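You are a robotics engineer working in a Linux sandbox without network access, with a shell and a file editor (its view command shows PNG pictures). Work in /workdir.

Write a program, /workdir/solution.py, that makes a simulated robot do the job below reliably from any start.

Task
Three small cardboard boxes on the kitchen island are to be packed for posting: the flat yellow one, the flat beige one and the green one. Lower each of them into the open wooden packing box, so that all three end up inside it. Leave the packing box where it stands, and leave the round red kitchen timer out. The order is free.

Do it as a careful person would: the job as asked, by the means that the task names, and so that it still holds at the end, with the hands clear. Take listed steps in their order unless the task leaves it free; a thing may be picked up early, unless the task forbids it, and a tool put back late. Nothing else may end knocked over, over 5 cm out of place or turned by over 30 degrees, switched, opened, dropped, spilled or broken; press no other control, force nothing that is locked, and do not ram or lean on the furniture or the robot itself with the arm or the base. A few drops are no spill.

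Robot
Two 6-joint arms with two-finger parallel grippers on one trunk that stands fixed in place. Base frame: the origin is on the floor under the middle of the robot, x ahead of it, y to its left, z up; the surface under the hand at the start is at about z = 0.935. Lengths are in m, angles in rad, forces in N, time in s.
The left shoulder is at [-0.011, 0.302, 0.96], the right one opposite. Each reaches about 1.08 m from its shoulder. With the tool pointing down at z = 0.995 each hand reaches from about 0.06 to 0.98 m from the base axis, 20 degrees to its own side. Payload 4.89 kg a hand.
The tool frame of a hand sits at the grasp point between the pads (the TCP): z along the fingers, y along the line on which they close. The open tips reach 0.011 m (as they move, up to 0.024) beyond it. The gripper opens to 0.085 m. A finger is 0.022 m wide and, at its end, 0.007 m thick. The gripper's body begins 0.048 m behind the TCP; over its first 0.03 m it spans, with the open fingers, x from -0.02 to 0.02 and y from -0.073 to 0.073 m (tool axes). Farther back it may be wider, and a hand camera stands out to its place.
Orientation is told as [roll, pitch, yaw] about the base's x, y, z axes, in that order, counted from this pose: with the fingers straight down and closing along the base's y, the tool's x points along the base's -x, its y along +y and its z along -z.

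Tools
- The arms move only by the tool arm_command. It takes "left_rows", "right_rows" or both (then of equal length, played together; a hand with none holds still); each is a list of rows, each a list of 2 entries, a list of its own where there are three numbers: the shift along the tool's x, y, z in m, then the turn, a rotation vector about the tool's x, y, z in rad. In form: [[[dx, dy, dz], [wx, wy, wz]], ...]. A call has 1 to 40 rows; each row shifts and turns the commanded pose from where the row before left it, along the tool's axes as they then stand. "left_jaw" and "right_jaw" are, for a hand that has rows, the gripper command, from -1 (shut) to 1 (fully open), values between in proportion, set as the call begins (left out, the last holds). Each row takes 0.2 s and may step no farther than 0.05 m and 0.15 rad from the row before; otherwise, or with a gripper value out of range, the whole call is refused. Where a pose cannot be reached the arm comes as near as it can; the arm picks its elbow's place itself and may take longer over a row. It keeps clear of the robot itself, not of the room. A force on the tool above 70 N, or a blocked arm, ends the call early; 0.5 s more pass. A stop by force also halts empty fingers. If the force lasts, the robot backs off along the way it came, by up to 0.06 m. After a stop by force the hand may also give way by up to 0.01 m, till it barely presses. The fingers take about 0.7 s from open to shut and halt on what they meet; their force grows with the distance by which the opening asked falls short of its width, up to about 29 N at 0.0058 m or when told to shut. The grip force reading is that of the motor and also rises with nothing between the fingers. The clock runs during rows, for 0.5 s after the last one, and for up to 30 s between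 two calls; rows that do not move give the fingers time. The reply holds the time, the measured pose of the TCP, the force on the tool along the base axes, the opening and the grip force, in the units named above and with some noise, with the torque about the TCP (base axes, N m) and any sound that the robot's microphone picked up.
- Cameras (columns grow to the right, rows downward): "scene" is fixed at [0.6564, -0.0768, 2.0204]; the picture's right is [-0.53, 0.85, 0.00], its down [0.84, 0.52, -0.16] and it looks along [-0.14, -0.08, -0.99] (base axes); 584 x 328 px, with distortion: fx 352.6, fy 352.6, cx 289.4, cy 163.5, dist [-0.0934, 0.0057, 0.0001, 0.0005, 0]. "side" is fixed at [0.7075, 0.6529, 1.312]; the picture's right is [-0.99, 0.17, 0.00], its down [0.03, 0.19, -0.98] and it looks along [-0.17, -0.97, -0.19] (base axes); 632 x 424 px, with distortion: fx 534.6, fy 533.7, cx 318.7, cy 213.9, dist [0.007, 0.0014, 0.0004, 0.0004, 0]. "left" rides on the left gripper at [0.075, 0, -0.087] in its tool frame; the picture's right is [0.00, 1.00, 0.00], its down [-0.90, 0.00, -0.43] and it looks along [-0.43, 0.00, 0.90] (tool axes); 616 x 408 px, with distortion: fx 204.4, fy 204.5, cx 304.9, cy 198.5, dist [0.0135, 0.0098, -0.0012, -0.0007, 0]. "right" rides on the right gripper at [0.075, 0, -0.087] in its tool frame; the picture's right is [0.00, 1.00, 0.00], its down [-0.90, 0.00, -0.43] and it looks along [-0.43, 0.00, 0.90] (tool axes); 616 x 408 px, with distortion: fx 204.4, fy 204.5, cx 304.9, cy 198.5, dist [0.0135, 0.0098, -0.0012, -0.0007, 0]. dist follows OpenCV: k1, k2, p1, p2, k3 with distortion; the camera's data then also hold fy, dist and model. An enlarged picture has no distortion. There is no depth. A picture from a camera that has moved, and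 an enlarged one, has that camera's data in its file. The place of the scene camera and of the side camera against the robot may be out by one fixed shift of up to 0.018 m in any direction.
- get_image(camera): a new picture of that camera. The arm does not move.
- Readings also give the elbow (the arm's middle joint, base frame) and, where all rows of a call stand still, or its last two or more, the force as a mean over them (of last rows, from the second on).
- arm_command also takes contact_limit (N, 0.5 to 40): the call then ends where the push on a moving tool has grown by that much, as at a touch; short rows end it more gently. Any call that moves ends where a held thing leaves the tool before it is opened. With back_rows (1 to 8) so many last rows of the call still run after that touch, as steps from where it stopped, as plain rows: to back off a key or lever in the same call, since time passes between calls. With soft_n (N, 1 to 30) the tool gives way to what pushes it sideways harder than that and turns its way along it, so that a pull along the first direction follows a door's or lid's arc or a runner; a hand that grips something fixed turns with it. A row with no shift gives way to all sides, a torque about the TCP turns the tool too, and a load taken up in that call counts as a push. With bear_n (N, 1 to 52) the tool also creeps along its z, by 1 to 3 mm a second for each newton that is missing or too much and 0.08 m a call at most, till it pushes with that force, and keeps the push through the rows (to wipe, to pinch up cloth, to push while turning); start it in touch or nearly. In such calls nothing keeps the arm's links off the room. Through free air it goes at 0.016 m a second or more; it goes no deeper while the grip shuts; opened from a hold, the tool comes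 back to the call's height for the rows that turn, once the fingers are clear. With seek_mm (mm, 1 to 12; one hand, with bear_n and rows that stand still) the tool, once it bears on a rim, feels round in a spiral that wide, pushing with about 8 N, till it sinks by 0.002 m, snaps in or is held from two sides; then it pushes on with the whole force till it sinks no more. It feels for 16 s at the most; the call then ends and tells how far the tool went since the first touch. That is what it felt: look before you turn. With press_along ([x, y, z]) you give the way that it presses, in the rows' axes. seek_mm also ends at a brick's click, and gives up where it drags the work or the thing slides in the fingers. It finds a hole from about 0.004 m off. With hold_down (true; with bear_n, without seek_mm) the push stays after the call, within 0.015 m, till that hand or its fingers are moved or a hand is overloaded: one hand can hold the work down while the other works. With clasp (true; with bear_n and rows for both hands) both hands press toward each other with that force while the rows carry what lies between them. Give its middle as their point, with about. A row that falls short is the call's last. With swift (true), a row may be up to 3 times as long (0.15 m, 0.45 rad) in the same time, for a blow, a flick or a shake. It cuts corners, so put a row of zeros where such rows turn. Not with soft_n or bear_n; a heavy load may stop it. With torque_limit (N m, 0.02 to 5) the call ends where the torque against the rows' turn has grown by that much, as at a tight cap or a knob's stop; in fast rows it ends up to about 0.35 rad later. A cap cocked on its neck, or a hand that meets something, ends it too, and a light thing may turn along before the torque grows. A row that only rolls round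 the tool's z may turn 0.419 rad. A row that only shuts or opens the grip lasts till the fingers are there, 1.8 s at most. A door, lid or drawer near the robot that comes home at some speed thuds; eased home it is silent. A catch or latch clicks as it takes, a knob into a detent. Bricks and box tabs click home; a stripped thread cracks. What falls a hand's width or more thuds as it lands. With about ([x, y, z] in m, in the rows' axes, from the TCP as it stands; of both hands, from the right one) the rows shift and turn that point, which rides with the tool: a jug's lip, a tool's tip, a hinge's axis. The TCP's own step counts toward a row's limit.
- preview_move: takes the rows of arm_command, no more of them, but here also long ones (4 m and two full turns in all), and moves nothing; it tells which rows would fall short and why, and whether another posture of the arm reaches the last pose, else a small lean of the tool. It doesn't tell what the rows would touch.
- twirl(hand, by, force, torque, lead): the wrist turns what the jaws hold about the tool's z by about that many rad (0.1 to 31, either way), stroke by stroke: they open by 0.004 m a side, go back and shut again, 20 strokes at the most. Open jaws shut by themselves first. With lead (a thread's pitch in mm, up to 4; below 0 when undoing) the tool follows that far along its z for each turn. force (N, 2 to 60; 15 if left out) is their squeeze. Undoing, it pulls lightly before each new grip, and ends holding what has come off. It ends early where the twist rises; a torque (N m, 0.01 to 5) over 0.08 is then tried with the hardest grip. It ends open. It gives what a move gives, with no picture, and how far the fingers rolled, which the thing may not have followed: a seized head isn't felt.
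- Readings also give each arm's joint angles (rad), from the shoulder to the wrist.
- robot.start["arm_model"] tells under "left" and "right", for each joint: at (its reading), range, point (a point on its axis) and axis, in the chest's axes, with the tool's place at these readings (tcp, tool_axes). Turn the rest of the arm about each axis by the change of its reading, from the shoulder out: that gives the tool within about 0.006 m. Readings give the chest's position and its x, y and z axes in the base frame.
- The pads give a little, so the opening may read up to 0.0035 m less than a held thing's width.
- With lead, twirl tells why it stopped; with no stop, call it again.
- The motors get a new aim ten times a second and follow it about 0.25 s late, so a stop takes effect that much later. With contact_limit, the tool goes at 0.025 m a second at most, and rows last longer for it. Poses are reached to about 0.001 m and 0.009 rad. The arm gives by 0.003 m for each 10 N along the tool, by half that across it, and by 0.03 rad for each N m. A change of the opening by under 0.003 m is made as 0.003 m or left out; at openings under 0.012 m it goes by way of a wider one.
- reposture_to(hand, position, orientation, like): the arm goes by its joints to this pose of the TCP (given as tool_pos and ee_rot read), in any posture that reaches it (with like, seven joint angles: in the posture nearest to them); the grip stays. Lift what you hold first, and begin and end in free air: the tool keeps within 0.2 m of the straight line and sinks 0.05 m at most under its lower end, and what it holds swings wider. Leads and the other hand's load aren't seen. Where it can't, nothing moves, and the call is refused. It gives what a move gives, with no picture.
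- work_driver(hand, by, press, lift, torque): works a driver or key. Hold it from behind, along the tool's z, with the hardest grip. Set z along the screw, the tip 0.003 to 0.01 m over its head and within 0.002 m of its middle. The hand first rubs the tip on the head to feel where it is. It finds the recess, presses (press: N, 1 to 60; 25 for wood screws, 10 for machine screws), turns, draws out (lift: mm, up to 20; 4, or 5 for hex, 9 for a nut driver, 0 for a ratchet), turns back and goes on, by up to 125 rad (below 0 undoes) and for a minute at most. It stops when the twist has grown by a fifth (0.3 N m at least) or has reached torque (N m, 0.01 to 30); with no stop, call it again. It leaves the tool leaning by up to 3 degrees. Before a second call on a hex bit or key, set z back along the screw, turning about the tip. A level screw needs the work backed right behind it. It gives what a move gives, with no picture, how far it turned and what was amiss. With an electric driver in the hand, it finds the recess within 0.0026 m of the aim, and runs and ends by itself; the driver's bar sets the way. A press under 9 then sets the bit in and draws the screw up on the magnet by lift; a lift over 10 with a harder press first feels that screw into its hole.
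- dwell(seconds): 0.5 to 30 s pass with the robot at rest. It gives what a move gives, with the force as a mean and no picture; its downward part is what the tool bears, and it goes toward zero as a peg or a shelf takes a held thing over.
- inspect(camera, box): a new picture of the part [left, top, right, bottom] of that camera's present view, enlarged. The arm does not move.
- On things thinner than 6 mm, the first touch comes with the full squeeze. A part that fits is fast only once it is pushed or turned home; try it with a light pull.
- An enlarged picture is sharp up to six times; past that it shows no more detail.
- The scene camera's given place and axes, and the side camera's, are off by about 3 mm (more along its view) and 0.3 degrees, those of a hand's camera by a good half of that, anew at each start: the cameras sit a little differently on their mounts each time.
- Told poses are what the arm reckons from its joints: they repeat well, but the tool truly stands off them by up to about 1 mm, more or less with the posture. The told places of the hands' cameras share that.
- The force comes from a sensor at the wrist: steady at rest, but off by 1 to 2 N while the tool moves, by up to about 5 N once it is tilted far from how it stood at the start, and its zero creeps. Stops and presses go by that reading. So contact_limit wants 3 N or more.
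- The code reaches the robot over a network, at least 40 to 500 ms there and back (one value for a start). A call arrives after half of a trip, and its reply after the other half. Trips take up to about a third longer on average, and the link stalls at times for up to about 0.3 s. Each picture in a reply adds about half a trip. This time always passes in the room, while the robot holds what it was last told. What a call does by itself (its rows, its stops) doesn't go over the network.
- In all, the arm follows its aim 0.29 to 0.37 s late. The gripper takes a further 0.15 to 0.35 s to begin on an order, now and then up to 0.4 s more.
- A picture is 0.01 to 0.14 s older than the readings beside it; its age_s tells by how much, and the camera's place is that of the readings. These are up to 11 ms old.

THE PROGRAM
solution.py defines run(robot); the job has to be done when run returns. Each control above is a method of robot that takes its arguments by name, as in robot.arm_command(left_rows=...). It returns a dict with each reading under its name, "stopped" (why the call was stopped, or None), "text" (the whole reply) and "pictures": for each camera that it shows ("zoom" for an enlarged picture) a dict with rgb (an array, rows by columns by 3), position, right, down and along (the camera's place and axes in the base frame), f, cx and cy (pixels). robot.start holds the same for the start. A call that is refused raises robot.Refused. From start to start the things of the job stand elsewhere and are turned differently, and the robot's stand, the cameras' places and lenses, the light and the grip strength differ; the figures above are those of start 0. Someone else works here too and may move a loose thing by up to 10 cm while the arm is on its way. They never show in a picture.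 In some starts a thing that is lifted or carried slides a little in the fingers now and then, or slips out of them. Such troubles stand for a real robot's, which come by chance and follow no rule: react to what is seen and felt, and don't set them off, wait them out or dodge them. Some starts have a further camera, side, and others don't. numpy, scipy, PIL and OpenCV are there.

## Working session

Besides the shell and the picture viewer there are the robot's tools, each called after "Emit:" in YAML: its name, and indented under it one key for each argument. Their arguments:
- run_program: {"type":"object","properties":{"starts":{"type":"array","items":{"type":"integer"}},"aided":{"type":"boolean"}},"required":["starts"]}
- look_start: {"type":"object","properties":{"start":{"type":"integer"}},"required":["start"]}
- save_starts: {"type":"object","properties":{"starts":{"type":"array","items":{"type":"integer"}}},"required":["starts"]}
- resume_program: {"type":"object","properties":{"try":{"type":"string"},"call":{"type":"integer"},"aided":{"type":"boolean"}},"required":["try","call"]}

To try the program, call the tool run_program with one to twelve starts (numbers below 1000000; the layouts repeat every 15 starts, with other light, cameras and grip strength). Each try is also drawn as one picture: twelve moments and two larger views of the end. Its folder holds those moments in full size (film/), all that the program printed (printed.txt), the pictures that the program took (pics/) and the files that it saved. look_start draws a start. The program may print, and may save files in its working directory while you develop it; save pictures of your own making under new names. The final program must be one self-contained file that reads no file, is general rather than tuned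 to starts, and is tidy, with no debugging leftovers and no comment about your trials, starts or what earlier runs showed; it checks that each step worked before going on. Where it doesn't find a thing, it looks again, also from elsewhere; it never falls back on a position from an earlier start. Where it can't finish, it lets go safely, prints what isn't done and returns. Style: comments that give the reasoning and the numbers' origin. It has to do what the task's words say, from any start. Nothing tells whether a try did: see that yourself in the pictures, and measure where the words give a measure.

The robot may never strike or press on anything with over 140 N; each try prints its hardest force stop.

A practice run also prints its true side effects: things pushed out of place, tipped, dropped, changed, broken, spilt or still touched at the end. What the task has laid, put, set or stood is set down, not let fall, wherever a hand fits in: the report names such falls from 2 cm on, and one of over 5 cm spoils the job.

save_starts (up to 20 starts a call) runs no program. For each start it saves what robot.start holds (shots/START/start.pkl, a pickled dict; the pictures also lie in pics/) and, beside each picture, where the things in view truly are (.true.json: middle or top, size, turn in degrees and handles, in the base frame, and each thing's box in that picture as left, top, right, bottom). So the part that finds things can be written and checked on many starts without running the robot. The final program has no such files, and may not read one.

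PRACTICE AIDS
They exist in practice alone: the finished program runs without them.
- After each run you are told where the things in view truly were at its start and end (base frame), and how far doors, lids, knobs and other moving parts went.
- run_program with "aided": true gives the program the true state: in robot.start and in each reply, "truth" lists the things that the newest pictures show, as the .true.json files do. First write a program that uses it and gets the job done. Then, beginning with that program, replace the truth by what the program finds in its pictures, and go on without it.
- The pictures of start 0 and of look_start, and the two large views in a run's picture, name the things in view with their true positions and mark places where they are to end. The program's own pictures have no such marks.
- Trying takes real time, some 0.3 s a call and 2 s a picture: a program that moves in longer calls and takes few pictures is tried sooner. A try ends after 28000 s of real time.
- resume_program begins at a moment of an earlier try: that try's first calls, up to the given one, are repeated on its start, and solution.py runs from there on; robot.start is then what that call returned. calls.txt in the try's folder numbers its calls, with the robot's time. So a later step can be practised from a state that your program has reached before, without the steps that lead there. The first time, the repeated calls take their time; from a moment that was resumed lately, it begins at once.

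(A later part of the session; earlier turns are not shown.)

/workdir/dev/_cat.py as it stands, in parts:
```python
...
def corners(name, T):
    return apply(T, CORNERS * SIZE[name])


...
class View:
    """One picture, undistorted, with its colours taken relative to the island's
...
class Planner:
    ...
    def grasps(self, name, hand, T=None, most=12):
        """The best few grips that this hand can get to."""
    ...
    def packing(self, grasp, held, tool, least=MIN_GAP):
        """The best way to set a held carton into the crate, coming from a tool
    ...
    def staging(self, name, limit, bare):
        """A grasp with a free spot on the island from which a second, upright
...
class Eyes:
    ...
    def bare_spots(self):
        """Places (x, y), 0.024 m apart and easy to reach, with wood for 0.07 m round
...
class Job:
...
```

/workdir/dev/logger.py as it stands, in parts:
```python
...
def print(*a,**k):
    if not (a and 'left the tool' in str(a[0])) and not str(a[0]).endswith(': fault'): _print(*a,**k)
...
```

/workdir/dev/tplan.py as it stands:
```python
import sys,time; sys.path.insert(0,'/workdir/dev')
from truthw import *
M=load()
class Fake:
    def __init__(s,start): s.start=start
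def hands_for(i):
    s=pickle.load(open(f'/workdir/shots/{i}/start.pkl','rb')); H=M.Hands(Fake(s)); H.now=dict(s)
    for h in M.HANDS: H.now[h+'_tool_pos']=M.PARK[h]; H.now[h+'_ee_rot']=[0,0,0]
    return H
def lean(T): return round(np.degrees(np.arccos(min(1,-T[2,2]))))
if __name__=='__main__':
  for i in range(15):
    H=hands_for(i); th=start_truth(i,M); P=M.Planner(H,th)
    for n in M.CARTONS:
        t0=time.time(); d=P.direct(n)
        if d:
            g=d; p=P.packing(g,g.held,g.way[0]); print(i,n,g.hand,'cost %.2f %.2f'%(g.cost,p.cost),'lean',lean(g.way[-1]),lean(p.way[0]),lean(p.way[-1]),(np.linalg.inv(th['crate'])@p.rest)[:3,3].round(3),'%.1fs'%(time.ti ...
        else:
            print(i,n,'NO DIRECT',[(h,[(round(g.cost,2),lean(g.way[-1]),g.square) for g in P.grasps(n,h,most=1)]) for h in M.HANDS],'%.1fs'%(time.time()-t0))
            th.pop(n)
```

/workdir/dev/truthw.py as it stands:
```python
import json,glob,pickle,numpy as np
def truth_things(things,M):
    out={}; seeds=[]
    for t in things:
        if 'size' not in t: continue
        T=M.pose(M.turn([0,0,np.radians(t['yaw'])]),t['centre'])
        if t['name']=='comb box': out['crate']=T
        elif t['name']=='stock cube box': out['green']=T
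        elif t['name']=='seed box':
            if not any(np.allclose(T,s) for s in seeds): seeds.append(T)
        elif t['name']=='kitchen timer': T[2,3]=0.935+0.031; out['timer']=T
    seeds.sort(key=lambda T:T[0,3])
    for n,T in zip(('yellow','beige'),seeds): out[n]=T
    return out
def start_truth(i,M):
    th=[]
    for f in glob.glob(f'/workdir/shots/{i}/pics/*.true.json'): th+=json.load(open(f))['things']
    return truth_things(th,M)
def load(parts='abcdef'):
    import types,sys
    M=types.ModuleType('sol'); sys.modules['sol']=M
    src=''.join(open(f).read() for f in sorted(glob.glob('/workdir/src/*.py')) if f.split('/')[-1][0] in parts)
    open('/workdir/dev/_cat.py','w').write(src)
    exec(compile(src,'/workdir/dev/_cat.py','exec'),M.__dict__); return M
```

```bash
cd /workdir && cat src/d_hands.py src/e_eyes.py
```

```text
# ---------------------------------------------------------------------------
# Moving the robot.
# ---------------------------------------------------------------------------
CRUISE = RIM + 0.075    # TCP height at which a leaning, empty hand clears the rim
HIGH = RIM + 0.14       # the same over a carton that may stand on the rim
PARK = {"left": (0.33, 0.62, 1.25), "right": (0.33, -0.62, 1.25)}   # beside the island's work area
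TOUCH = 5.0             # N; well above the force sensor's 1 to 2 N of error in motion
BUMP = 8.0              # N; the same for longer moves, in which a changing lean adds to that


class Hands:
    def __init__(self, robot):
        self.robot, self.now = robot, robot.start
        self.arms = {hand: Arm(robot.start, hand) for hand in HANDS}

    def tool(self, hand):
        axes = Rotation.from_euler("xyz", self.now[hand + "_ee_rot"]).as_matrix()
        return pose(axes @ DOWN, self.now[hand + "_tool_pos"])

    def width(self, hand):
        return self.now[hand + "_width"]

    def squeeze(self, hand):
        return self.now[hand + "_finger_force"]

    def is_holding(self, hand):
        return self.squeeze(hand) > 1.5     # N; empty jaws read 0.2 at most

    def is_at(self, hand, T, within):
        """Whether a hand-sized box round the TCP lies this close to its place in T."""
        return np.linalg.norm(apply(self.tool(hand) - T, 0.06 * CORNERS), axis=-1).max() < within

    def is_parked(self, hand):
        return np.linalg.norm(self.tool(hand)[:3, 3] - PARK[hand]) < 0.02

    def route(self, hand, way, step=0.04, swing=0.13):
        """Closely spaced poses from the present one through the given ones."""
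        arm, poses = self.arms[hand], [self.tool(hand)]
        for goal in way:
            for T in arm.between(poses[-1], goal, step, swing):
                leaned = T if arm.stretch(T) <= 1.004 else arm.leaning(T, T[:3, 3])
                poses.append(T if leaned is None else leaned)
        return poses

    def follow(self, hand, way, step=0.04, swing=0.13, **options):
        """Move through the poses. Returns why the robot stopped short, or None."""
        poses, rows = self.route(hand, way, step, swing), []
        for a, b in zip(poses, poses[1:]):
            change = np.linalg.inv(a) @ b
            shift, spin = change[:3, 3], Rotation.from_matrix(change[:3, :3]).as_rotvec()
            # A lean added for reach can take a row past its 0.05 m or 0.15 rad.
            n = int(max(np.linalg.norm(shift) / 0.049, np.linalg.norm(spin) / 0.149)) + 1
            rows += [[(turn(-spin * i / n) @ shift / n).tolist(), (spin / n).tolist()] for i in range(n)]
        for first in range(0, len(rows), 40):
            self.now = self.robot.arm_command(**{hand + "_rows": rows[first:first + 40]}, **options)
            if self.now["stopped"]:
                return self.now["stopped"]
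        return None

    def move(self, hand, way, **options):
        """Like follow, for a move that must get to its end."""
        stopped = self.follow(hand, way, **options)
        if stopped:
            raise Setback(stopped)
        if np.linalg.norm(self.tool(hand)[:3, 3] - way[-1][:3, 3]) > 0.01:
            raise Setback(f"the {hand} hand fell short of its goal")

    def jaws(self, hand, width):
        """Drive the jaws to an opening, and wait till they are there."""
        self.now = self.robot.arm_command(**{hand + "_rows": [[[0, 0, 0], [0, 0, 0]]] * 3,
                                             hand + "_jaw": self.jaw_value(width)})

    @staticmethod
    def jaw_value(width):
        return float(np.clip(2 * width / FULL_OPEN - 1, -1, 1))

    def above(self, hand, T, height=CRUISE):
        """The pose raised to at least this height, and leaned into reach."""
        T = shifted(T, EZ * max(height - T[2, 3], 0))
        leaned = self.arms[hand].leaning(T, T[:3, 3])
        return T if leaned is None else leaned

    def rise(self, hand, height=CRUISE):
        here = self.tool(hand)
        if here[2, 3] < height - 0.005:
            self.move(hand, [self.above(hand, here, height)])

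    def travel(self, hand, goal, opening=FULL_OPEN):
        """Take an empty hand up, and over everything, to a pose at cruising height."""
        self.rise(hand)
        self.move(hand, [goal], **{hand + "_jaw": self.jaw_value(opening)})

    def park(self, but=None):
        for hand in HANDS:
            if hand != but and not self.is_parked(hand):
                self.travel(hand, pose(DOWN, PARK[hand]))


# ---------------------------------------------------------------------------
# Keeping track of the things.
# ---------------------------------------------------------------------------
# Least colour ratings: to confirm a thing where it was, and to believe it
# elsewhere. Beige and the crate have look-alikes that rate up to 0.7.
CONFIRM = {"crate": 0.50, "yellow": 0.45, "beige": 0.40, "green": 0.45}
BELIEVE = {"crate": 0.85, "yellow": 0.55, "beige": 0.75, "green": 0.50}
THINGS = ("crate", "timer", *CARTONS)       # what may hide or bear another comes first
SCENE_ERROR = 0.04      # the scene camera's 0.018 m shift, 0.01 m by its mounting, and the fit's


class Eyes:
    def __init__(self, robot, hands, things):
        self.robot, self.hands, self.things = robot, hands, things
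        self.overview = None        # the newest scene view
        self.rough = {}             # the poses that it showed
        self.scene_shift = None     # its error, once a hand camera has measured it

    def view(self, hand):
        picture = self.robot.get_image(camera=hand)["pictures"][hand]
        return View(picture, self.hands.tool(hand), self.hands.width(hand))

    def others(self, *names):
        return joined(*[solids_of(n, T) for n, T in self.things.items() if n not in names])

    def floors(self, view, name, point):
        """Heights of what a carton seen along this line of sight may rest on."""
        levels = [(n, top(n, T)) for n, T in self.things.items() if n != name] + [("crate", TABLE + WALL)]
        return [TABLE] + [level for n, level in levels
                          if n in self.things and covers(n, self.things[n], view.slide(point, level + 0.02))]

    def find(self, view, name, in_sight=0.45):
        """The pose of a thing in this view, be it where it was or not; or None."""
        if name == "timer":
            # Only its red top, 0.055 m over the island, shows; as it is not
            # handled, its middle to within 0.01 m will do.
            spots = patches(view, name, TABLE + 0.055, count=1, floor=0.3)
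            return pose(place=(*spots[0][:2], TABLE + SIZE[name][2] / 2)) if spots else None
        if name == "crate":
            guesses = crate_guesses(view)
        else:
            guesses = [resting_guesses(view, name, point, floor) for point in patches(view, name, TABLE + 0.025)
                       for floor in self.floors(view, name, point)]
        known, others = self.things.get(name), self.others(name)
        if known is not None:
            guesses.append(nudged(name, known, ON_A_LEVEL, np.linspace(-0.01, 0.01, 5)))
        fits = [fit([view], name, guess, ON_A_LEVEL, others) for guess in guesses]
        if known is not None:
            fits[-1].score += 0.08      # more than a look-alike pose gains
        for found in sorted(fits, key=lambda found: -found.score):
            stayed = known is not None and distance(name, known, found.pose) < SCENE_ERROR
            # The crate's edges are faint and its rim may be shaded, but not both at
            # once: together they rate above 0.7 where it is, and under 0.64 beside it.
            sharp = max(0.3, 0.67 - 0.5 * found.colours) if name == "crate" else 0.4
            if (found.colours > (CONFIRM if stayed else BELIEVE)[name] and found.edges > sharp
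                    and self.is_possible(name, found.pose)):
                # One corner of a box fits it either way round, so it takes most
                # of a thing in sight to believe that it has moved.
                gone = known is not None and not stayed
                return found.pose if found.in_sight > max(in_sight, 0.75 * gone) else None
        return None

    def find_fallen(self, views, name, point):
        """Put a carton on record that lies near a point, in whatever way."""
        others = self.others(name)
        found = fit_tumbled(views, name, point, others)
        # Most lie level, and then the fit is closer for knowing it.
        flat = levelled(found.pose)
        levels = [TABLE + WALL * is_over_crate(self.things, flat)]
        levels += [top(n, T) for n, T in self.things.items() if covers(n, T, flat[:3, 3])]
        rise = min((level - foot(name, flat) for level in levels), key=abs)
        flat = fit(views, name, shifted(flat, rise * EZ)[None], ON_A_LEVEL, others)
        if flat.score > found.score - 0.06 and self.is_possible(name, flat.pose):
            found = flat
        # Cartons rate above 0.5 on both counts, look-alikes on one at most.
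        if min(found.edges, found.colours) > 0.48:
            self.note(name, found.pose)

    def is_possible(self, name, T):
        """A carton neither sticks in another thing nor lies under the crate's floor."""
        return name == "crate" or (gaps(solids_of(name, T), self.others(name, "timer")).min() > -0.008
                                   and not (is_over_crate(self.things, T) and foot(name, T) < TABLE + WALL / 2))

    def note(self, name, T):
        """Take a thing's new pose on record. What is in the crate goes with it."""
        if name == "crate" and name in self.things:
            for n in CARTONS:
                if is_packed(self.things, n):
                    self.things[n] = motion(self.things[name], T) @ self.things[n]
        self.things[name] = T

    def survey(self, but=None):
        """Look over the island with the scene camera; the hands must be parked."""
        self.overview = View(self.robot.get_image(camera="scene")["pictures"]["scene"])
        if self.scene_shift is not None:
            self.overview.place += self.scene_shift
        for name in THINGS:
            T = None if name == but else self.find(self.overview, name)
            # The hand cameras see better into the crate, and their measure of a
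            # thing that has stayed is the better one.
            if T is None or name in CARTONS and is_over_crate(self.things, T):
                continue
            self.rough[name] = T
            if name not in self.things or np.linalg.norm((T - self.things[name])[:3, 3]) > SCENE_ERROR:
                self.note(name, T)

    def look(self, view, target, but=None):
        """Update the target, the crate, and whatever may be in the hand's way, from
        a hand camera's view. Returns whether the target is seen."""
        seen = []
        for name in sorted(THINGS, key=lambda n: (n != "crate", n != target)):
            if name in (target, "crate"):
                T = self.find(view, name)
            elif name == but or is_packed(self.things, name):
                continue
            else:
                # Far off or half hidden, a bystander is measured badly and matters little.
                T = self.find(view, name, in_sight=0.85)
                if T is not None and name in self.things and np.linalg.norm((T[:3, 3] - view.place)[:2]) > 0.2:
                    continue
            if T is not None:
                self.note(name, T)
                seen.append(name)
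        if self.scene_shift is None:
            self.calibrate([n for n in seen if n in self.rough and n != "timer"])
        return target in seen

    def calibrate(self, names):
        """Take the scene camera's error from things that both cameras have seen, and
        correct for it all that only the scene camera has seen."""
        shifts = [(self.things[n] - self.rough[n])[:3, 3] * (1, 1, 0) for n in names]
        shifts = [shift for shift in shifts if np.linalg.norm(shift) < SCENE_ERROR]
        if shifts:
            self.scene_shift = np.median(shifts, 0)
            self.overview.place += self.scene_shift
            self.things.update({n: shifted(T, self.scene_shift) for n, T in self.rough.items()
                                if self.things.get(n) is T})

    def in_hand(self, view, hand, name, held):
        """The pose of a held carton in the tool frame, given what it last was.
        Between flat pads it can only slide along them and pitch."""
        tool, (x, y, z), still = self.hands.tool(hand), self.hands.tool(hand)[:3, :3].T, np.zeros(3)
        freedoms = np.array([np.r_[x, still], np.r_[z, still], np.r_[still, y], np.r_[y, still]])
        guesses = nudged(name, tool @ held, freedoms[:3], np.linspace(-0.01, 0.01, 5))
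        found = fit([view], name, guesses, freedoms, self.others(name), anchor=tool @ held)
        if found.edges > 0.4 and found.colours > CONFIRM[name]:
            held = squared(np.linalg.inv(tool) @ found.pose)
        self.things[name] = tool @ held
        return held

    def bare_spots(self):
        """Places (x, y), 0.024 m apart and easy to reach, with wood for 0.07 m round
        them: a carton's half diagonal (0.052 m) and a margin to the island's edge.
        Holes of a carton's size are closed; the planner knows what lies there."""
        wood = closed(self.overview.plan_view(self.overview.colour["wood"], TABLE), 0.10 / CELL) > 0.5
        cells = np.argwhere(ndimage.distance_transform_edt(wood)[::6, ::6] * CELL > 0.07)
        spots = np.array(AREA)[:, 0] + 6 * CELL * cells
        return spots[(spots[:, 0] < 0.90) & (np.abs(spots[:, 1]) < 0.38)]
```

```bash
cd /workdir && cat src/f_job.py; sed -n 66,92p src/b_see.py
```

```text
# ---------------------------------------------------------------------------
# The job.
# ---------------------------------------------------------------------------
TRIES = 16              # per carton; a slip, a set-down on the way and a drag take one each
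SQUEEZE = 0.004         # jaws set this far under a carton's width hold it with 5 to 17 N;
#                         shut fully they press with 29 N, which crushes the flat ones
EARLY = 0.018           # a touch this high over the floor is not the floor
ASIDE = (0, 0.004, -0.004)      # shifts across the crate, tried in turn if a carton meets
#                         the rim: it has 0.006 m a side, and is seen to about 0.002 m
LOOKOUTS = grid((0.52, 0.86), (0.0, -0.34, 0.34)).T     # 0.2 m round these is all within reach


class Job:
    def __init__(self, robot):
        self.robot, self.hands, self.things = robot, Hands(robot), {}
        self.eyes = Eyes(robot, self.hands, self.things)
        self.planner = Planner(self.hands, self.things)
        self.tries = dict.fromkeys(CARTONS, 0)
        self.grasp = None           # the grasp in force while a carton is in the hand
        self.fallen = set()         # cartons that have slipped and not been set down since
        self.missed = {}            # the pose at which a look last failed to show a thing

    # Looking ---------------------------------------------------------------
    def look(self, view, name, but=None):
        """Measure a thing in a hand camera's view. One that was missed at the same
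        place before has since been found there from other sides: it merely shows
        badly from here, and the guarded move that follows will tell."""
        if not self.eyes.look(view, name, but):
            before, self.missed[name] = self.missed.get(name), self.things[name]
            if before is None or distance(name, before, self.things[name]) > SCENE_ERROR / 2:
                raise Setback(f"the {LONG_NAME[name]} does not show where it should be")

    def survey(self, but=None):
        self.hands.park()
        self.eyes.survey(but)

    def examine(self, name, point):
        """Look for a thing round a point. The hand turns about the vertical through
        the point, which shows it to the camera from three sides."""
        self.things.pop(name, None)
        middle = np.r_[point[:2], TABLE + 0.04]
        hand = min(HANDS, key=lambda h: self.hands.arms[h].stretch(pose(DOWN, middle)) + 0.2 * self.hands.is_parked(h))
        arm, views = self.hands.arms[hand], []
        for each in HANDS:
            self.hands.rise(each, HIGH)
        self.hands.park(but=hand)
        for yaw in arm.pan(pose(DOWN, middle)) + np.array((-1.9, 0, 1.9)):
            axes = turn(yaw * EZ) @ DOWN
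            goal = arm.leaning(pose(axes, np.r_[middle[:2], HIGH] + 0.03 * axes[:, 0]), middle)
            if goal is not None:
                self.hands.travel(hand, goal)
                views.append(self.eyes.view(hand))
                self.eyes.look(views[-1], "crate", but=name)
        if name in CARTONS and views:
            self.eyes.find_fallen(views, name, point)

    def search(self, name):
        """Look all over for a thing that the scene camera does not show."""
        crate = [self.things["crate"][:2, 3]] if "crate" in self.things else []
        for point in (*crate, *LOOKOUTS):
            self.examine(name, point)
            if name in self.things:
                return
        raise Impasse(f"the {LONG_NAME[name]} is nowhere to be seen")

    # Taking ----------------------------------------------------------------
    def plan(self, name):
        """The simplest way to get a carton nearer to its place."""
        bare = self.eyes.bare_spots()
        # One that stands in the crate would bar the hand from its floor.
        in_turn = lies_flat(name, self.things[name]) or not any(self.lies_flat(n) for n in self.unpacked())
        for limit in (LAST_RESORT, np.inf):
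            grasp = in_turn and self.planner.direct(name, limit) or self.planner.staging(name, limit, bare)
            if grasp:
                return grasp
        if not any(self.planner.grasps(name, hand, most=1) for hand in HANDS):
            grasp = self.planner.drag(name, bare)
        if not grasp:
            raise Impasse("there is no way to take it and set it down")
        return grasp

    def go_over(self, grasp):
        high = self.hands.above(grasp.hand, grasp.way[0])
        if not self.hands.is_at(grasp.hand, high, 0.04) or abs(self.hands.width(grasp.hand) - grasp.opening) > 0.004:
            self.hands.park(but=grasp.hand)
            self.hands.travel(grasp.hand, high, grasp.opening)
        return high

    def approach(self, name):
        """Bring a hand to just over a grasp. It looks from cruising height, plans
        anew, and looks again from close by, so it follows a moved carton."""
        grasp = self.plan(name)
        self.go_over(grasp)
        self.look(self.eyes.view(grasp.hand), name)
        for _ in range(3):
            grasp, planned_for = self.plan(name), self.things[name]
            self.hands.move(grasp.hand, [self.go_over(grasp), *grasp.way[:3]], contact_limit=BUMP)
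            self.look(self.eyes.view(grasp.hand), name)
            corrected = self.planner.corrected(grasp, planned_for)
            if corrected:
                return corrected
        raise Setback("its place keeps changing")

    def draw(self, grasp):
        """Press the shut fingertips on a carton and slide it; the pads hold better
        on it than it does on the wood."""
        hand, end = grasp.hand, self.things[grasp.name][:3, 3] + grasp.pull
        if not self.hands.follow(hand, [*grasp.way[2:], shifted(grasp.way[-1], -0.012 * EZ)], contact_limit=TOUCH):
            raise Setback("the fingertips did not meet it")
        here = self.hands.tool(hand)
        self.hands.follow(hand, [shifted(here, grasp.pull)], step=0.004,
                          bear_n=TOUCH, soft_n=2 * TOUCH, press_along=(-here[2, :3]).tolist())
        self.examine(grasp.name, end)

    def pick(self, grasp):
        """Grip the carton and lift it. Returns its pose in the tool frame."""
        hand, lift = grasp.hand, self.planner.lift(grasp, self.eyes.bare_spots())
        self.hands.move(hand, grasp.way[2:], contact_limit=TOUCH)
        self.hands.jaws(hand, grasp.width - SQUEEZE)
        if self.hands.squeeze(hand) < 3.5:
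            self.hands.jaws(hand, grasp.width - SQUEEZE - 0.003)    # the jaws' least step
        if not self.hands.is_holding(hand) or abs(self.hands.width(hand) - grasp.width) > 0.006:
            self.hands.jaws(hand, grasp.opening)
            raise Setback("the jaws did not close on its sides")
        self.grasp = grasp
        self.hands.move(hand, lift, step=0.02)
        self.check_hold()
        return self.eyes.in_hand(self.eyes.view(hand), hand, grasp.name, grasp.held)

    def check_hold(self):
        if not self.hands.is_holding(self.grasp.hand):
            raise Setback("it slipped out of the fingers")

    # Setting down ----------------------------------------------------------
    def hover(self, held):
        """Carry the carton to over its place, and look at it and at the crate
        from there. Returns its in-hand pose and the way down."""
        grasp, hand = self.grasp, self.grasp.hand
        for looks in range(3):
            # The planned gaps were the margin for what has now been measured.
            placing = (self.planner.setting_down(grasp, held, grasp.spot, least=0) if grasp.spot
                       else self.planner.packing(grasp, held, self.hands.tool(hand), least=0))
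            if not placing:
                raise Setback("there is no way to set it down as it is held")
            settled = looks == 2 or looks == 1 and self.hands.is_at(hand, placing.way[0], 0.025)
            self.hands.move(hand, self.planner.carriage(grasp, held, placing.way[0]))
            self.check_hold()
            if settled:
                return held, placing
            view = self.eyes.view(hand)
            held = self.eyes.in_hand(view, hand, grasp.name, held)
            if not grasp.spot:
                self.look(view, "crate", but=grasp.name)

    def put(self, held):
        """Lower the carton till it is felt to rest, let go, and see where it lies."""
        grasp, hand, name = self.grasp, self.grasp.hand, self.grasp.name
        for aside in ASIDE:
            held, placing = self.hover(held)
            way = shifted(placing.way, aside * self.things["crate"][:3, 1])
            beyond = shifted(way[-1], -0.03 * EZ)       # a carton's thickness and more
            touched = self.hands.follow(hand, [*way, beyond], contact_limit=TOUCH)
            self.check_hold()
            self.things[name] = self.hands.tool(hand) @ held
            early = self.hands.tool(hand)[2, 3] - way[-1][2, 3]
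            if touched and (early < EARLY or aside == ASIDE[-1] and is_packed(self.things, name)):
                break
        else:
            raise Setback("it does not come to rest where it should")
        self.hands.jaws(hand, grasp.width + LET_GO_ROOM)
        self.grasp = None
        self.fallen.discard(name)
        self.things[name] = placing.rest
        out = [T for T in way[::-1] if T[2, 3] > self.hands.tool(hand)[2, 3]]
        self.hands.move(hand, [*out, self.hands.above(hand, way[0])])
        self.look(self.eyes.view(hand), name)

    def let_go(self):
        """Set a carton that is still held back where it was taken from, or, if
        the way there is barred, straight down."""
        grasp, hand = self.grasp, self.grasp.hand
        if self.hands.is_holding(hand):
            barred = self.hands.follow(hand, self.planner.carriage(grasp, grasp.held, grasp.way[0]))
            way = [self.hands.tool(hand)] if barred else list(grasp.way)
            if self.hands.is_holding(hand):
                down = shifted(way[-1], EZ * (TABLE - way[-1][2, 3]))
                self.hands.follow(hand, [*way, down], contact_limit=TOUCH)
        if not self.hands.is_holding(hand):
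            self.fallen.add(grasp.name)
        self.hands.jaws(hand, grasp.width + LET_GO_ROOM)
        self.things[grasp.name] = self.hands.tool(hand) @ grasp.held
        self.grasp = None

    # The whole -------------------------------------------------------------
    def pack(self, name):
        """One step with a carton: into the crate if that can be, or else to a better place."""
        if not self.eyes.overview:
            self.survey()
        for needed in ("crate", name):
            if needed not in self.things:
                self.search(needed)
        if name in self.unpacked():
            grasp = self.approach(name)
            if grasp.pull is None:
                self.put(self.pick(grasp))
            else:
                self.draw(grasp)

    def recover(self, name):
        """After a setback: empty the hand, see how the carton lies, and look over
        the whole island, as anything may have moved."""
        if self.grasp:
            self.let_go()
        if name in self.things:
            self.examine(name, self.things[name][:3, 3])
        self.survey(but=name if name in self.things else None)

    def lies_flat(self, name):
        return lies_flat(name, self.things[name]) if name in self.things else name != "green"

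    def unpacked(self):
        """The cartons to work on, in order. One that fell into the crate is set down
        anew, and one that stands in it has to make way for any that lie flat. These
        and any on the rim go first, then the flat ones."""
        def order(n):
            in_the_way = n in self.things and (is_over_crate(self.things, self.things[n]) or top(n, self.things[n]) > RIM)
            return not in_the_way, not self.lies_flat(n)

        names = [n for n in CARTONS if self.tries[n] < TRIES]
        todo = [n for n in names if n in self.fallen or not is_packed(self.things, n)]
        if any(self.lies_flat(n) for n in todo):
            todo = [n for n in names if n in todo or not self.lies_flat(n)]
        return sorted(todo, key=order)

    def attempt(self, step, name):
        try:
            step(name)
            return True
        except (Setback, self.robot.Refused) as why:
            print(f"Setback{f' with the {name} box' if name else ''}: {why}")
            if isinstance(why, Impasse):
                self.tries[name] += TRIES // 3
            return False

    def run(self):
        while True:
            self.attempt(self.survey, None)
            if not self.unpacked():
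                return
            while self.unpacked():
                name = self.unpacked()[0]
                self.tries[name] += 1
                if not self.attempt(self.pack, name) and not self.attempt(self.recover, name):
                    self.attempt(self.recover, name)


def run(robot):
    job = Job(robot)
    job.run()
    undone = [f"the {n} box is not seen inside the packing box" if not is_packed(job.things, n)
              else f"the {n} box fell into the packing box and could not be set down anew"
              for n in CARTONS if n in job.fallen or not is_packed(job.things, n)]
    print(f"Not done: {'; '.join(undone)}." if undone else "All three boxes are inside the packing box.")


def sample(image, uv):
    """The image at these places (column, row); zero outside it."""
    flat = uv.reshape(-1, uv.shape[-2], 2).astype(np.float32)
    return cv2.remap(image, flat, None, cv2.INTER_LINEAR).reshape(uv.shape[:-1] + image.shape[2:])


class View:
    """One picture, undistorted, with its colours taken relative to the island's
    wood, which cancels the camera's exposure and colour cast."""

    def __init__(self, picture, tool=None, width=None):
        self.place = np.array(picture["position"], float)
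        self.axes = np.array([picture[k] for k in ("right", "down", "along")], float)
        self.f = np.array([picture["f"], picture.get("fy", picture["f"])])
        self.centre = np.array([picture["cx"], picture["cy"]])
        matrix = np.array([[self.f[0], 0, self.centre[0]], [0, self.f[1], self.centre[1]], [0, 0, 1]])
        rgba = np.dstack([picture["rgb"], np.ones(picture["rgb"].shape[:2])]).astype(np.float32)
        rgba = cv2.undistort(rgba, matrix, np.asarray(picture.get("dist", np.zeros(5)), float))
        # Logarithms make shade a matter of the third channel alone; the added 8
        # keeps the grain of dark parts from turning into colour.
        red, green, blue = np.moveaxis(np.log(cv2.GaussianBlur(rgba[..., :3], (0, 0), 0.6) + 8), -1, 0)
        tint = np.dstack([red - green, green - blue, (red + green + blue) / 3])
        wood = (tint[..., 0] > 0.2) & (np.abs(tint[..., 1] - 0.6) < 0.35) & (tint[..., 2] > 3.8)
        self.tint = tint - (np.median(tint[wood], 0) if wood.any() else tint.mean((0, 1)))
        self.colour = self._colours(rgba[..., :2] > 249)
```

```bash
cd /workdir && ls runs | tail -20; d=$(ls -d runs/*start287* | tail -1); echo $d; ls $d; cat $d/printed.txt | cut -c1-220 | tail -50; cat dev/tdrag.py dev/tchain.py dev/base.py
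```

```text
022_start270
022_start271
022_start272
022_start273
022_start274
022_start275
022_start276
022_start277
022_start278
022_start279
022_start280
022_start281
023_start285
023_start286
023_start287
023_start288
023_start289
023_start290
023_start291
023_start292
runs/023_start287
calls.txt
film
film.png
log.pkl
pics
printed.txt
solution.py
    FAULT yellow outside wall by -0.037 pic 4
    found 6 yellow (-0.041 0.004) z 0.956 up 2 tilt 0
    plan yellow drag [0.041 0.002 0.   ]
    found 12 yellow (-0.003 -0.002) z 0.956 up 2 tilt 0
    FAULT beige outside wall by -0.025 pic 21
    found 23 beige (-0.003 0.005) z 0.978 up 2 tilt 0
    FAULT green outside wall by -0.049 pic 33
    251.9 ['heard: thud']
    found 35 green (0.055 0.004) z 0.981 up 2 tilt 0
Setback with the green box: there is no way to take it and set it down
    found 40 green (0.055 0.004) z 0.981 up 2 tilt 0
Setback with the green box: there is no way to take it and set it down
    found 44 green (0.056 0.003) z 0.981 up 2 tilt 0
Not done: the green box fell into the packing box and could not be set down anew.
t 361.6 pics 47 cpu 112
from tfall import *
from tplan import hands_for
for i,(run,c,es) in enumerate(CASES):
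    if sys.argv[1:] and str(i) not in sys.argv[1:]: continue
    name=es[0]['lost']; b=dict(es[0]['belief']); H=hands_for(int(run)%15); E=M.Eyes(None,H,b); P=M.Planner(H,b)
    E.overview=M.View(logof('014_start'+run)[0]['pic'])
    cache=f'/tmp/fall{i}.pkl'
    try: b[name]=pickle.load(open(cache,'rb'))
    except FileNotFoundError:
        E.find_fallen([viewof(e) for e in es],name,es[0]['point'])
        if name not in b: print(i,'NOT FOUND'); continue
        pickle.dump(b[name],open(cache,'wb'))
    T=b[name]; t0=time.time(); bare=E.bare_spots(); p=(np.linalg.inv(b['crate'])@T)[:3,3]
    g=P.direct(name,np.inf); kind='direct'
    if not g: g=P.staging(name,np.inf,bare); kind='staging'
    if not g: g=P.drag(name,bare); kind='drag'
    print(i,name,'(%.3f %.3f) z %.3f'%(p[0],p[1],T[2,3]),'tilt %.0f'%np.degrees(np.arccos(min(1,M.up_axis(T)[1][2]))),kind if g else 'NONE',g and g.pull is not None and g.pull.round(3),'%.1fs'%(time.time()-t0))
from tplan import *
from collections import Counter
def chain(i,seed):
    rng=np.random.default_rng(seed*100+i)
    s=pickle.load(open(f'/workdir/shots/{i}/start.pkl','rb')); J=M.Job(Fake(s)); J.hands.now=hands_for(i).now
    th=J.things; th.update(start_truth(i,M)); J.eyes.overview=M.View(s['pictures']['scene']); notes=[]
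    wood=M.closed(J.eyes.overview.plan_view(J.eyes.overview.colour['wood'],M.TABLE),25)>.5
    def free(n,T,g=0.002):
        box=lambda m,X:M.placed(X,(M.pose()[None],M.SIZE[m][None]/2))
        c=((T[:2,3]-np.array(M.AREA)[:,0])/M.CELL).astype(int)
        return M.gaps(box(n,T),M.joined(*[box(m,X) for m,X in th.items() if m!=n])).min()>g and 0.39<T[0,3]<1.06 and -.45<T[1,3]<.43
    who=rng.choice(['crate','yellow','beige','green','green','green'])
    for _ in range(200):
        a=rng.uniform(0,7); T=M.shifted(th[who],rng.uniform(0,.1)*np.array([np.cos(a),np.sin(a),0]))
        if who!='crate':
            k=rng.choice(3,p=(.15,.6,.25) if who=='green' else (.15,.15,.7)); R=M.turn(rng.uniform(0,7)*M.EZ)@np.roll(np.eye(3),2-k,0)
            T=M.pose(R,(*T[:2,3],M.TABLE+np.abs(R[2])@M.SIZE[who]/2))
        if free(who,T): th[who]=T; break
    what=f'{who} up {M.up_axis(th[who])[0]} at {th[who][:2,3].round(2)}'
    while J.unpacked():
        n=J.unpacked()[0]; J.tries[n]+=1
        try: g=J.plan(n)
        except M.Setback as e: J.tries[n]=99; notes.append(n+':NONE'); continue
        if g.pull is not None: th[n]=M.shifted(th[n],g.pull); notes.append(n+':drag')
        elif g.spot: th[n]=J.planner.setting_down(g,g.held,g.spot).rest; notes.append(n+':stage')
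        else:
            p=J.planner.packing(g,g.held,g.way[0]); th[n]=p.rest
            if p.cost>3: notes.append(n+':lastresort')
    ok=all(M.is_packed(th,n) for n in M.CARTONS)
    global LAST; LAST=J
    return ok,what,notes
if __name__=='__main__':
    C=Counter()
    for seed in range(int(sys.argv[1]),int(sys.argv[2])):
        for i in range(15):
            ok,what,notes=chain(i,seed); C[ok]+=1
            if not ok or len(notes)>1 or 'drag' in str(notes) or 'last' in str(notes): print(seed,i,'ok' if ok else 'FAIL',what,notes[:6],flush=True)
    print(C)
import numpy as np, cv2, pickle, time
from scipy.spatial.transform import Rotation as Rot
DOWN=np.diag([-1.,1.,-1.])
def rz(a): return Rot.from_rotvec([0,0,a]).as_matrix()
class B:
    def __init__(s,robot):
        s.r=robot; s.last=robot.start; s.log=[]
    def pose(s,h):
        return np.array(s.last[h+'_tool_pos']), Rot.from_euler('xyz',s.last[h+'_ee_rot']).as_matrix()@DOWN
    def rows(s,h,p,R,step=0.04,turn=0.12):
        p0,R0=s.pose(h); w=Rot.from_matrix(R0.T@R).as_rotvec()
        n=int(max(1,np.ceil(np.linalg.norm(p-p0)/step),np.ceil(np.linalg.norm(w)/turn)))
        rows=[]
        for i in range(n):
            Ri=R0@Rot.from_rotvec(w*i/n).as_matrix()
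            rows.append([(Ri.T@(p-p0)/n).tolist(),(w/n).tolist()])
        return rows
    def move(s,h,p,R,step=0.04,**kw):
        t0=time.time()
        s.last=s.r.arm_command(**{h+'_rows':s.rows(h,np.array(p,float),R,step)},**kw)
        p1,R1=s.pose(h)
        print('move',h,np.round(p,4),'->',p1,'roterr',np.round(Rot.from_matrix(R1@R.T).as_rotvec(),4),s.last['stopped'],'t',s.last['t'],'F',s.last[h+'_force'],'w',s.last[h+'_width'],s.last[h+'_finger_force'],list(s.last.get('pictures',{})),round(time.time()-t0,1))
        return s.last
    def jaw(s,h,w,n=5):
        s.last=s.r.arm_command(**{h+'_rows':[[[0,0,0],[0,0,0]]]*n,h+'_jaw':float(np.clip(w/0.085*2-1,-1,1))})
        print('jaw',w,'t',s.last['t'],'w',s.last[h+'_width'],s.last[h+'_finger_force'],s.last[h+'_force'],s.last['stopped'])
        return s.last
```

```bash
cd /workdir && cat dev/tplan.py dev/logger.py dev/faults.py; python3 - <<'E'
import pickle
L=pickle.load(open('runs/023_start287/log.pkl','rb'))
print(type(L),len(L))
for e in L[-6:]:
    print({k:(type(v).__name__) for k,v in e.items()})
E
```

```text
import sys,time; sys.path.insert(0,'/workdir/dev')
from truthw import *
M=load()
class Fake:
    def __init__(s,start): s.start=start
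def hands_for(i):
    s=pickle.load(open(f'/workdir/shots/{i}/start.pkl','rb')); H=M.Hands(Fake(s)); H.now=dict(s)
    for h in M.HANDS: H.now[h+'_tool_pos']=M.PARK[h]; H.now[h+'_ee_rot']=[0,0,0]
    return H
def lean(T): return round(np.degrees(np.arccos(min(1,-T[2,2]))))
if __name__=='__main__':
  for i in range(15):
    H=hands_for(i); th=start_truth(i,M); P=M.Planner(H,th)
    for n in M.CARTONS:
        t0=time.time(); d=P.direct(n)
        if d:
            g=d; p=P.packing(g,g.held,g.way[0]); print(i,n,g.hand,'cost %.2f %.2f'%(g.cost,p.cost),'lean',lean(g.way[-1]),lean(p.way[0]),lean(p.way[-1]),(np.linalg.inv(th['crate'])@p.rest)[:3,3].round(3),'%.1fs'%(time.time()-t0)); th[n]=p.rest
        else:
            print(i,n,'NO DIRECT',[(h,[(round(g.cost,2),lean(g.way[-1]),g.square) for g in P.grasps(n,h,most=1)]) for h in M.HANDS],'%.1fs'%(time.time()-t0))
            th.pop(n)


# ---- development wrapper: logs pictures, prints a trace, can let a carton fall on purpose
import pickle, time
LOG=[]; JOB=[]; OLD={}; _run=run
FAULTS=globals().get('FAULTS',{})
class Spy:
    def __init__(s,r): s.r=r; s.start=r.start; s.Refused=r.Refused; s.now=r.start; s.truth=r.start.get('truth')
    def get_image(s,camera):
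        rep=s.r.get_image(camera=camera); hand=camera if camera in HANDS else None
        tool=pose(Rotation.from_euler("xyz",s.now[hand+"_ee_rot"]).as_matrix()@DOWN,s.now[hand+"_tool_pos"]) if hand else None
        LOG.append(dict(tag='',cam=camera,pic=rep['pictures'][camera],truth=rep.get('truth'),tool=tool,width=s.now[hand+'_width'] if hand else None,t=s.now['t']))
        return rep
    def arm_command(s,**kw):
        s.now=s.r.arm_command(**kw)
        if 'left the tool' in (s.now['stopped'] or ''):
            hand='left' if 'left_rows' in kw else 'right'; p=(np.linalg.inv(JOB[0].things['crate'])@np.r_[s.now[hand+'_tool_pos'],1])
            print('    SLIP t',s.now['t'],'crate frame %.3f %.3f z %.3f'%(p[0],p[1],s.now[hand+'_tool_pos'][2]))
        elif 'heard' in s.now['text']: print('   ',s.now['t'],[l for l in s.now['text'].split('\n') if 'heard' in l])
        return s.now
def brief(T): 
    k,up=up_axis(T); a=[i for i in range(3) if i!=k][0]
    return '(%.3f %.3f %.3f) yaw %.0f up %d tilt %.0f'%(*T[:3,3],np.degrees(np.arctan2(T[1,a],T[0,a])),k,np.degrees(np.arccos(min(1,up[2]))))
def spy(cls,name,after):
    f=getattr(cls,name)
    def g(self,*a,**k):
        out=f(self,*a,**k); after(self,out,*a,**k); return out
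    setattr(cls,name,g)
TRUE={'crate':'comb box','green':'stock cube box','yellow':'seed box','beige':'seed box'}
def _check(things,target):
    for n,T in things.items():
        ts=[t for t in LOG[-1]['truth'] or [] if t['name']==TRUE.get(n)]
        if not ts or n in OLD and np.allclose(OLD[n],T): continue
        t=min(ts,key=lambda t:np.linalg.norm(t['centre']-T[:3,3])); err=np.linalg.norm(t['centre']-T[:3,3])
        tilt=abs((t['tilt']+45)%90-45)
        if err>(0.025 if LOG[-1]['cam']=='scene' else 0.007 if n==target else 0.012) and (n=='crate' or not is_packed(things,n) or n==target) or n==target and abs(tilt-np.degrees(np.arccos(min(1,up_axis(T)[1][2]))))>10 and t['tilt']%90 in (0,1,89):
            print('    ERR',len(LOG)-1,LOG[-1]['tag'],n,'%.0f mm'%(err*1000),'tilt %.0f'%tilt)
    OLD.clear(); OLD.update(things)
def _looked(self,out,view,target,but=None):
    carried=but
    LOG[-1].update(tag='look '+target,belief=dict(self.things),seen=out,carried=carried)
    _check(self.things,target)
    if not out and not (target=='crate' and but) or VERBOSE: print('    look',len(LOG)-1,target,brief(self.things[target]) if out else 'NOT SEEN')
def _surveyed(self,out,but=None):
    LOG[-1].update(tag='survey',belief=dict(self.things))
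    _check(self.things,None)
    if len(LOG)==1 and len(set(self.things)-{'timer'})<4: print('    survey',list(self.things))
def _held(self,out,view,hand,name,held):
    LOG[-1].update(tag='held '+name,belief=dict(self.things))
    d=(out-held)[:3,3]; OLD.update({name:self.things[name]})
    if abs(d).max()>0.0045 or distance(name,out,held)>0.007: print('    in hand',len(LOG)-1,name,(d*1000).round(),'%.0f'%(distance(name,out,held)*1000))
def _put(self,out,held):
    print('  put',self.hands.now['t'],[n[0]+str((np.linalg.inv(self.things['crate'])@self.things[n])[:3,3].round(3)*1000) for n in CARTONS if is_packed(self.things,n)][-1:])
def _fell(self,out,views,name,point):
    for e in LOG[-len(views):]: e.update(tag='ring',lost=name,case=len(LOG),point=point,belief={n:T for n,T in self.things.items() if n!=name})
    LOG[-1].update(found=self.things.get(name))
    if name not in self.things: print('    found',len(LOG)-1,name,'NOTHING'); return
    T=self.things[name]; k,up=up_axis(T); p=(np.linalg.inv(self.things['crate'])@T)[:3,3] if 'crate' in self.things else T[:3,3]
    print('    found',len(LOG)-1,name,'(%.3f %.3f) z %.3f up %d tilt %.0f'%(p[0],p[1],T[2,3],k,np.degrees(np.arccos(min(1,up[2]))))); _check(self.things,name)
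def _approached(self,out,name):
    if out.spot or out.pull is not None: print('    plan',name,'staging' if out.spot else 'drag %s'%out.pull.round(3))
spy(Eyes,'find_fallen',_fell); spy(Job,'approach',_approached)
_print=print
def print(*a,**k):
    if not (a and 'left the tool' in str(a[0])) and not str(a[0]).endswith(': fault'): _print(*a,**k)
VERBOSE=globals().get('VERBOSE',False)
spy(Job,'__init__',lambda self,out,r: JOB.insert(0,self)); spy(Eyes,'look',_looked); spy(Eyes,'survey',_surveyed); spy(Eyes,'in_hand',_held)
if VERBOSE: spy(Job,'put',_put)
def run(robot):
    LOG.clear(); s=Spy(robot); t0=time.process_time()
    try: _run(s)
    finally:
        print('t',s.now['t'],'pics',len(LOG),'cpu %.0f'%(time.process_time()-t0)); pickle.dump(LOG,open('log.pkl','wb'))
_mv=Hands.move
def _mv2(self,hand,way,**o):
    a=self.tool(hand)
    try: return _mv(self,hand,way,**o)
    except Setback as e:
        if 'short' in str(e):
            _print('    SHORT from',a[:3,3],'goal',way[-1][:3].round(3).tolist(),'stretch',self.arms[hand].stretch(way[-1]),'got',self.tool(hand)[:3].round(3).tolist(),self.now[hand+'_joint angles'],[l for l in self.now['text'].split('\n') if not l.startswith(('left','right','chest'))])
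        raise
Hands.move=_mv2

# ---- development only: lets a carried carton fall near the crate, to practise the recovery
_RNG=[]; _WAY=[]; _DONE=[]
_carriage=Planner.carriage
def _c(self,grasp,held,goal):
    way=_carriage(self,grasp,held,goal); _WAY[:]=[way,grasp,held]; return way
Planner.carriage=_c
_move=Hands.move
def _m(self,hand,way,**o):
    if not _RNG or _RNG[0] is not self:
        rng=np.random.default_rng(int(abs(self.robot.start['pictures']['scene']['position'][0])*1e6)); _RNG[:]=[self,rng]
        _DONE[:]=[n for n in CARTONS if rng.random()>FAULT_SHARE] 
    if _WAY and way is _WAY[0] and _WAY[1].name not in _DONE and is_over_crate(JOB[0].things,way[-1]):
        _,grasp,held=_WAY; _DONE.append(grasp.name); C=np.linalg.inv(JOB[0].things['crate']); want=_RNG[1].uniform(*FAULT_RANGE)
        poses=self.route(hand,way,0.004,0.02)
        out=[(np.abs((C@T@held)[:2,3])-SIZE['crate'][:2]/2).max() for T in poses]
        k=next((i for i,d in enumerate(out) if d<want and foot(grasp.name,poses[i]@held)>RIM+0.015),len(poses)-1)
        near=min(range(len(way)),key=lambda i:np.linalg.norm(way[i][:3,3]-poses[k][:3,3]))
        _move(self,hand,list(way[:max(near-1,1)])+[poses[k]])
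        if not QUIET: print('    FAULT',grasp.name,'outside wall by %.3f'%out[k],'pic',len(LOG))
        self.jaws(hand,grasp.width+0.012); self.jaws(hand,grasp.width-SQUEEZE)
        raise Setback('fault')
    return _move(self,hand,way,**o)
Hands.move=_m
FAULT_RANGE=(-0.05,0.04); FAULT_SHARE=0.5
QUIET=False
<class 'list'> 47
{'tag': 'str', 'cam': 'str', 'pic': 'dict', 'truth': 'list', 'tool': 'NoneType', 'width': 'NoneType', 't': 'float', 'belief': 'dict'}
{'tag': 'str', 'cam': 'str', 'pic': 'dict', 'truth': 'list', 'tool': 'ndarray', 'width': 'float', 't': 'float', 'belief': 'dict', 'seen': 'bool', 'carried': 'str', 'lost': 'str', 'case': 'int', 'point': 'ndarray'}
{'tag': 'str', 'cam': 'str', 'pic': 'dict', 'truth': 'list', 'tool': 'ndarray', 'width': 'float', 't': 'float', 'belief': 'dict', 'seen': 'bool', 'carried': 'str', 'lost': 'str', 'case': 'int', 'point': 'ndarray'}
{'tag': 'str', 'cam': 'str', 'pic': 'dict', 'truth': 'list', 'tool': 'ndarray', 'width': 'float', 't': 'float', 'belief': 'dict', 'seen': 'bool', 'carried': 'str', 'lost': 'str', 'case': 'int', 'point': 'ndarray', 'found': 'ndarray'}
{'tag': 'str', 'cam': 'str', 'pic': 'dict', 'truth': 'list', 'tool': 'NoneType', 'width': 'NoneType', 't': 'float', 'belief': 'dict'}
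{'tag': 'str', 'cam': 'str', 'pic': 'dict', 'truth': 'list', 'tool': 'NoneType', 'width': 'NoneType', 't': 'float', 'belief': 'dict'}
```

```bash
cd /workdir && cat > dev/t287.py <<'E'
from tplan import *
L=pickle.load(open('/workdir/runs/023_start287/log.pkl','rb'))
s=pickle.load(open(f'/workdir/shots/{287%15}/start.pkl','rb')); J=M.Job(Fake(s)); J.hands.now=hands_for(287%15).now
J.things.update(L[-1]['belief']); J.eyes.overview=M.View(L[-1]['pic']); del L
C=np.linalg.inv(J.things['crate']); print(J.things['crate'][:3,3])
for n in M.CARTONS:
    T=C@J.things[n]; print(n,T[:3,3].round(4),np.degrees(np.arctan2(T[1,0],T[0,0])).round(1), M.corners(n,T)[:,0].min().round(4), M.corners(n,T)[:,0].max().round(4))
P=J.planner
for h in M.HANDS:
    gs=P.grasps('green',h); print(h,[(round(g.cost,2),lean(g.way[-1]),g.square) for g in gs])
    for g in gs[:3]:
        p=P.packing(g,g.held,g.way[0]); print('  ',p and p.cost)
print(P.staging('green',np.inf,J.eyes.bare_spots()))
E
cd dev && python3 t287.py
```

```text
[0.456 0.002 0.985]
yellow [ 0.0013  0.0018 -0.029 ] -0.0 -0.0287 0.0313
beige [ 0.0002  0.001  -0.007 ] -180.0 -0.0298 0.0302
green [ 0.0557  0.003  -0.004 ] -87.7 0.042 0.0694
left []
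right []
None
```

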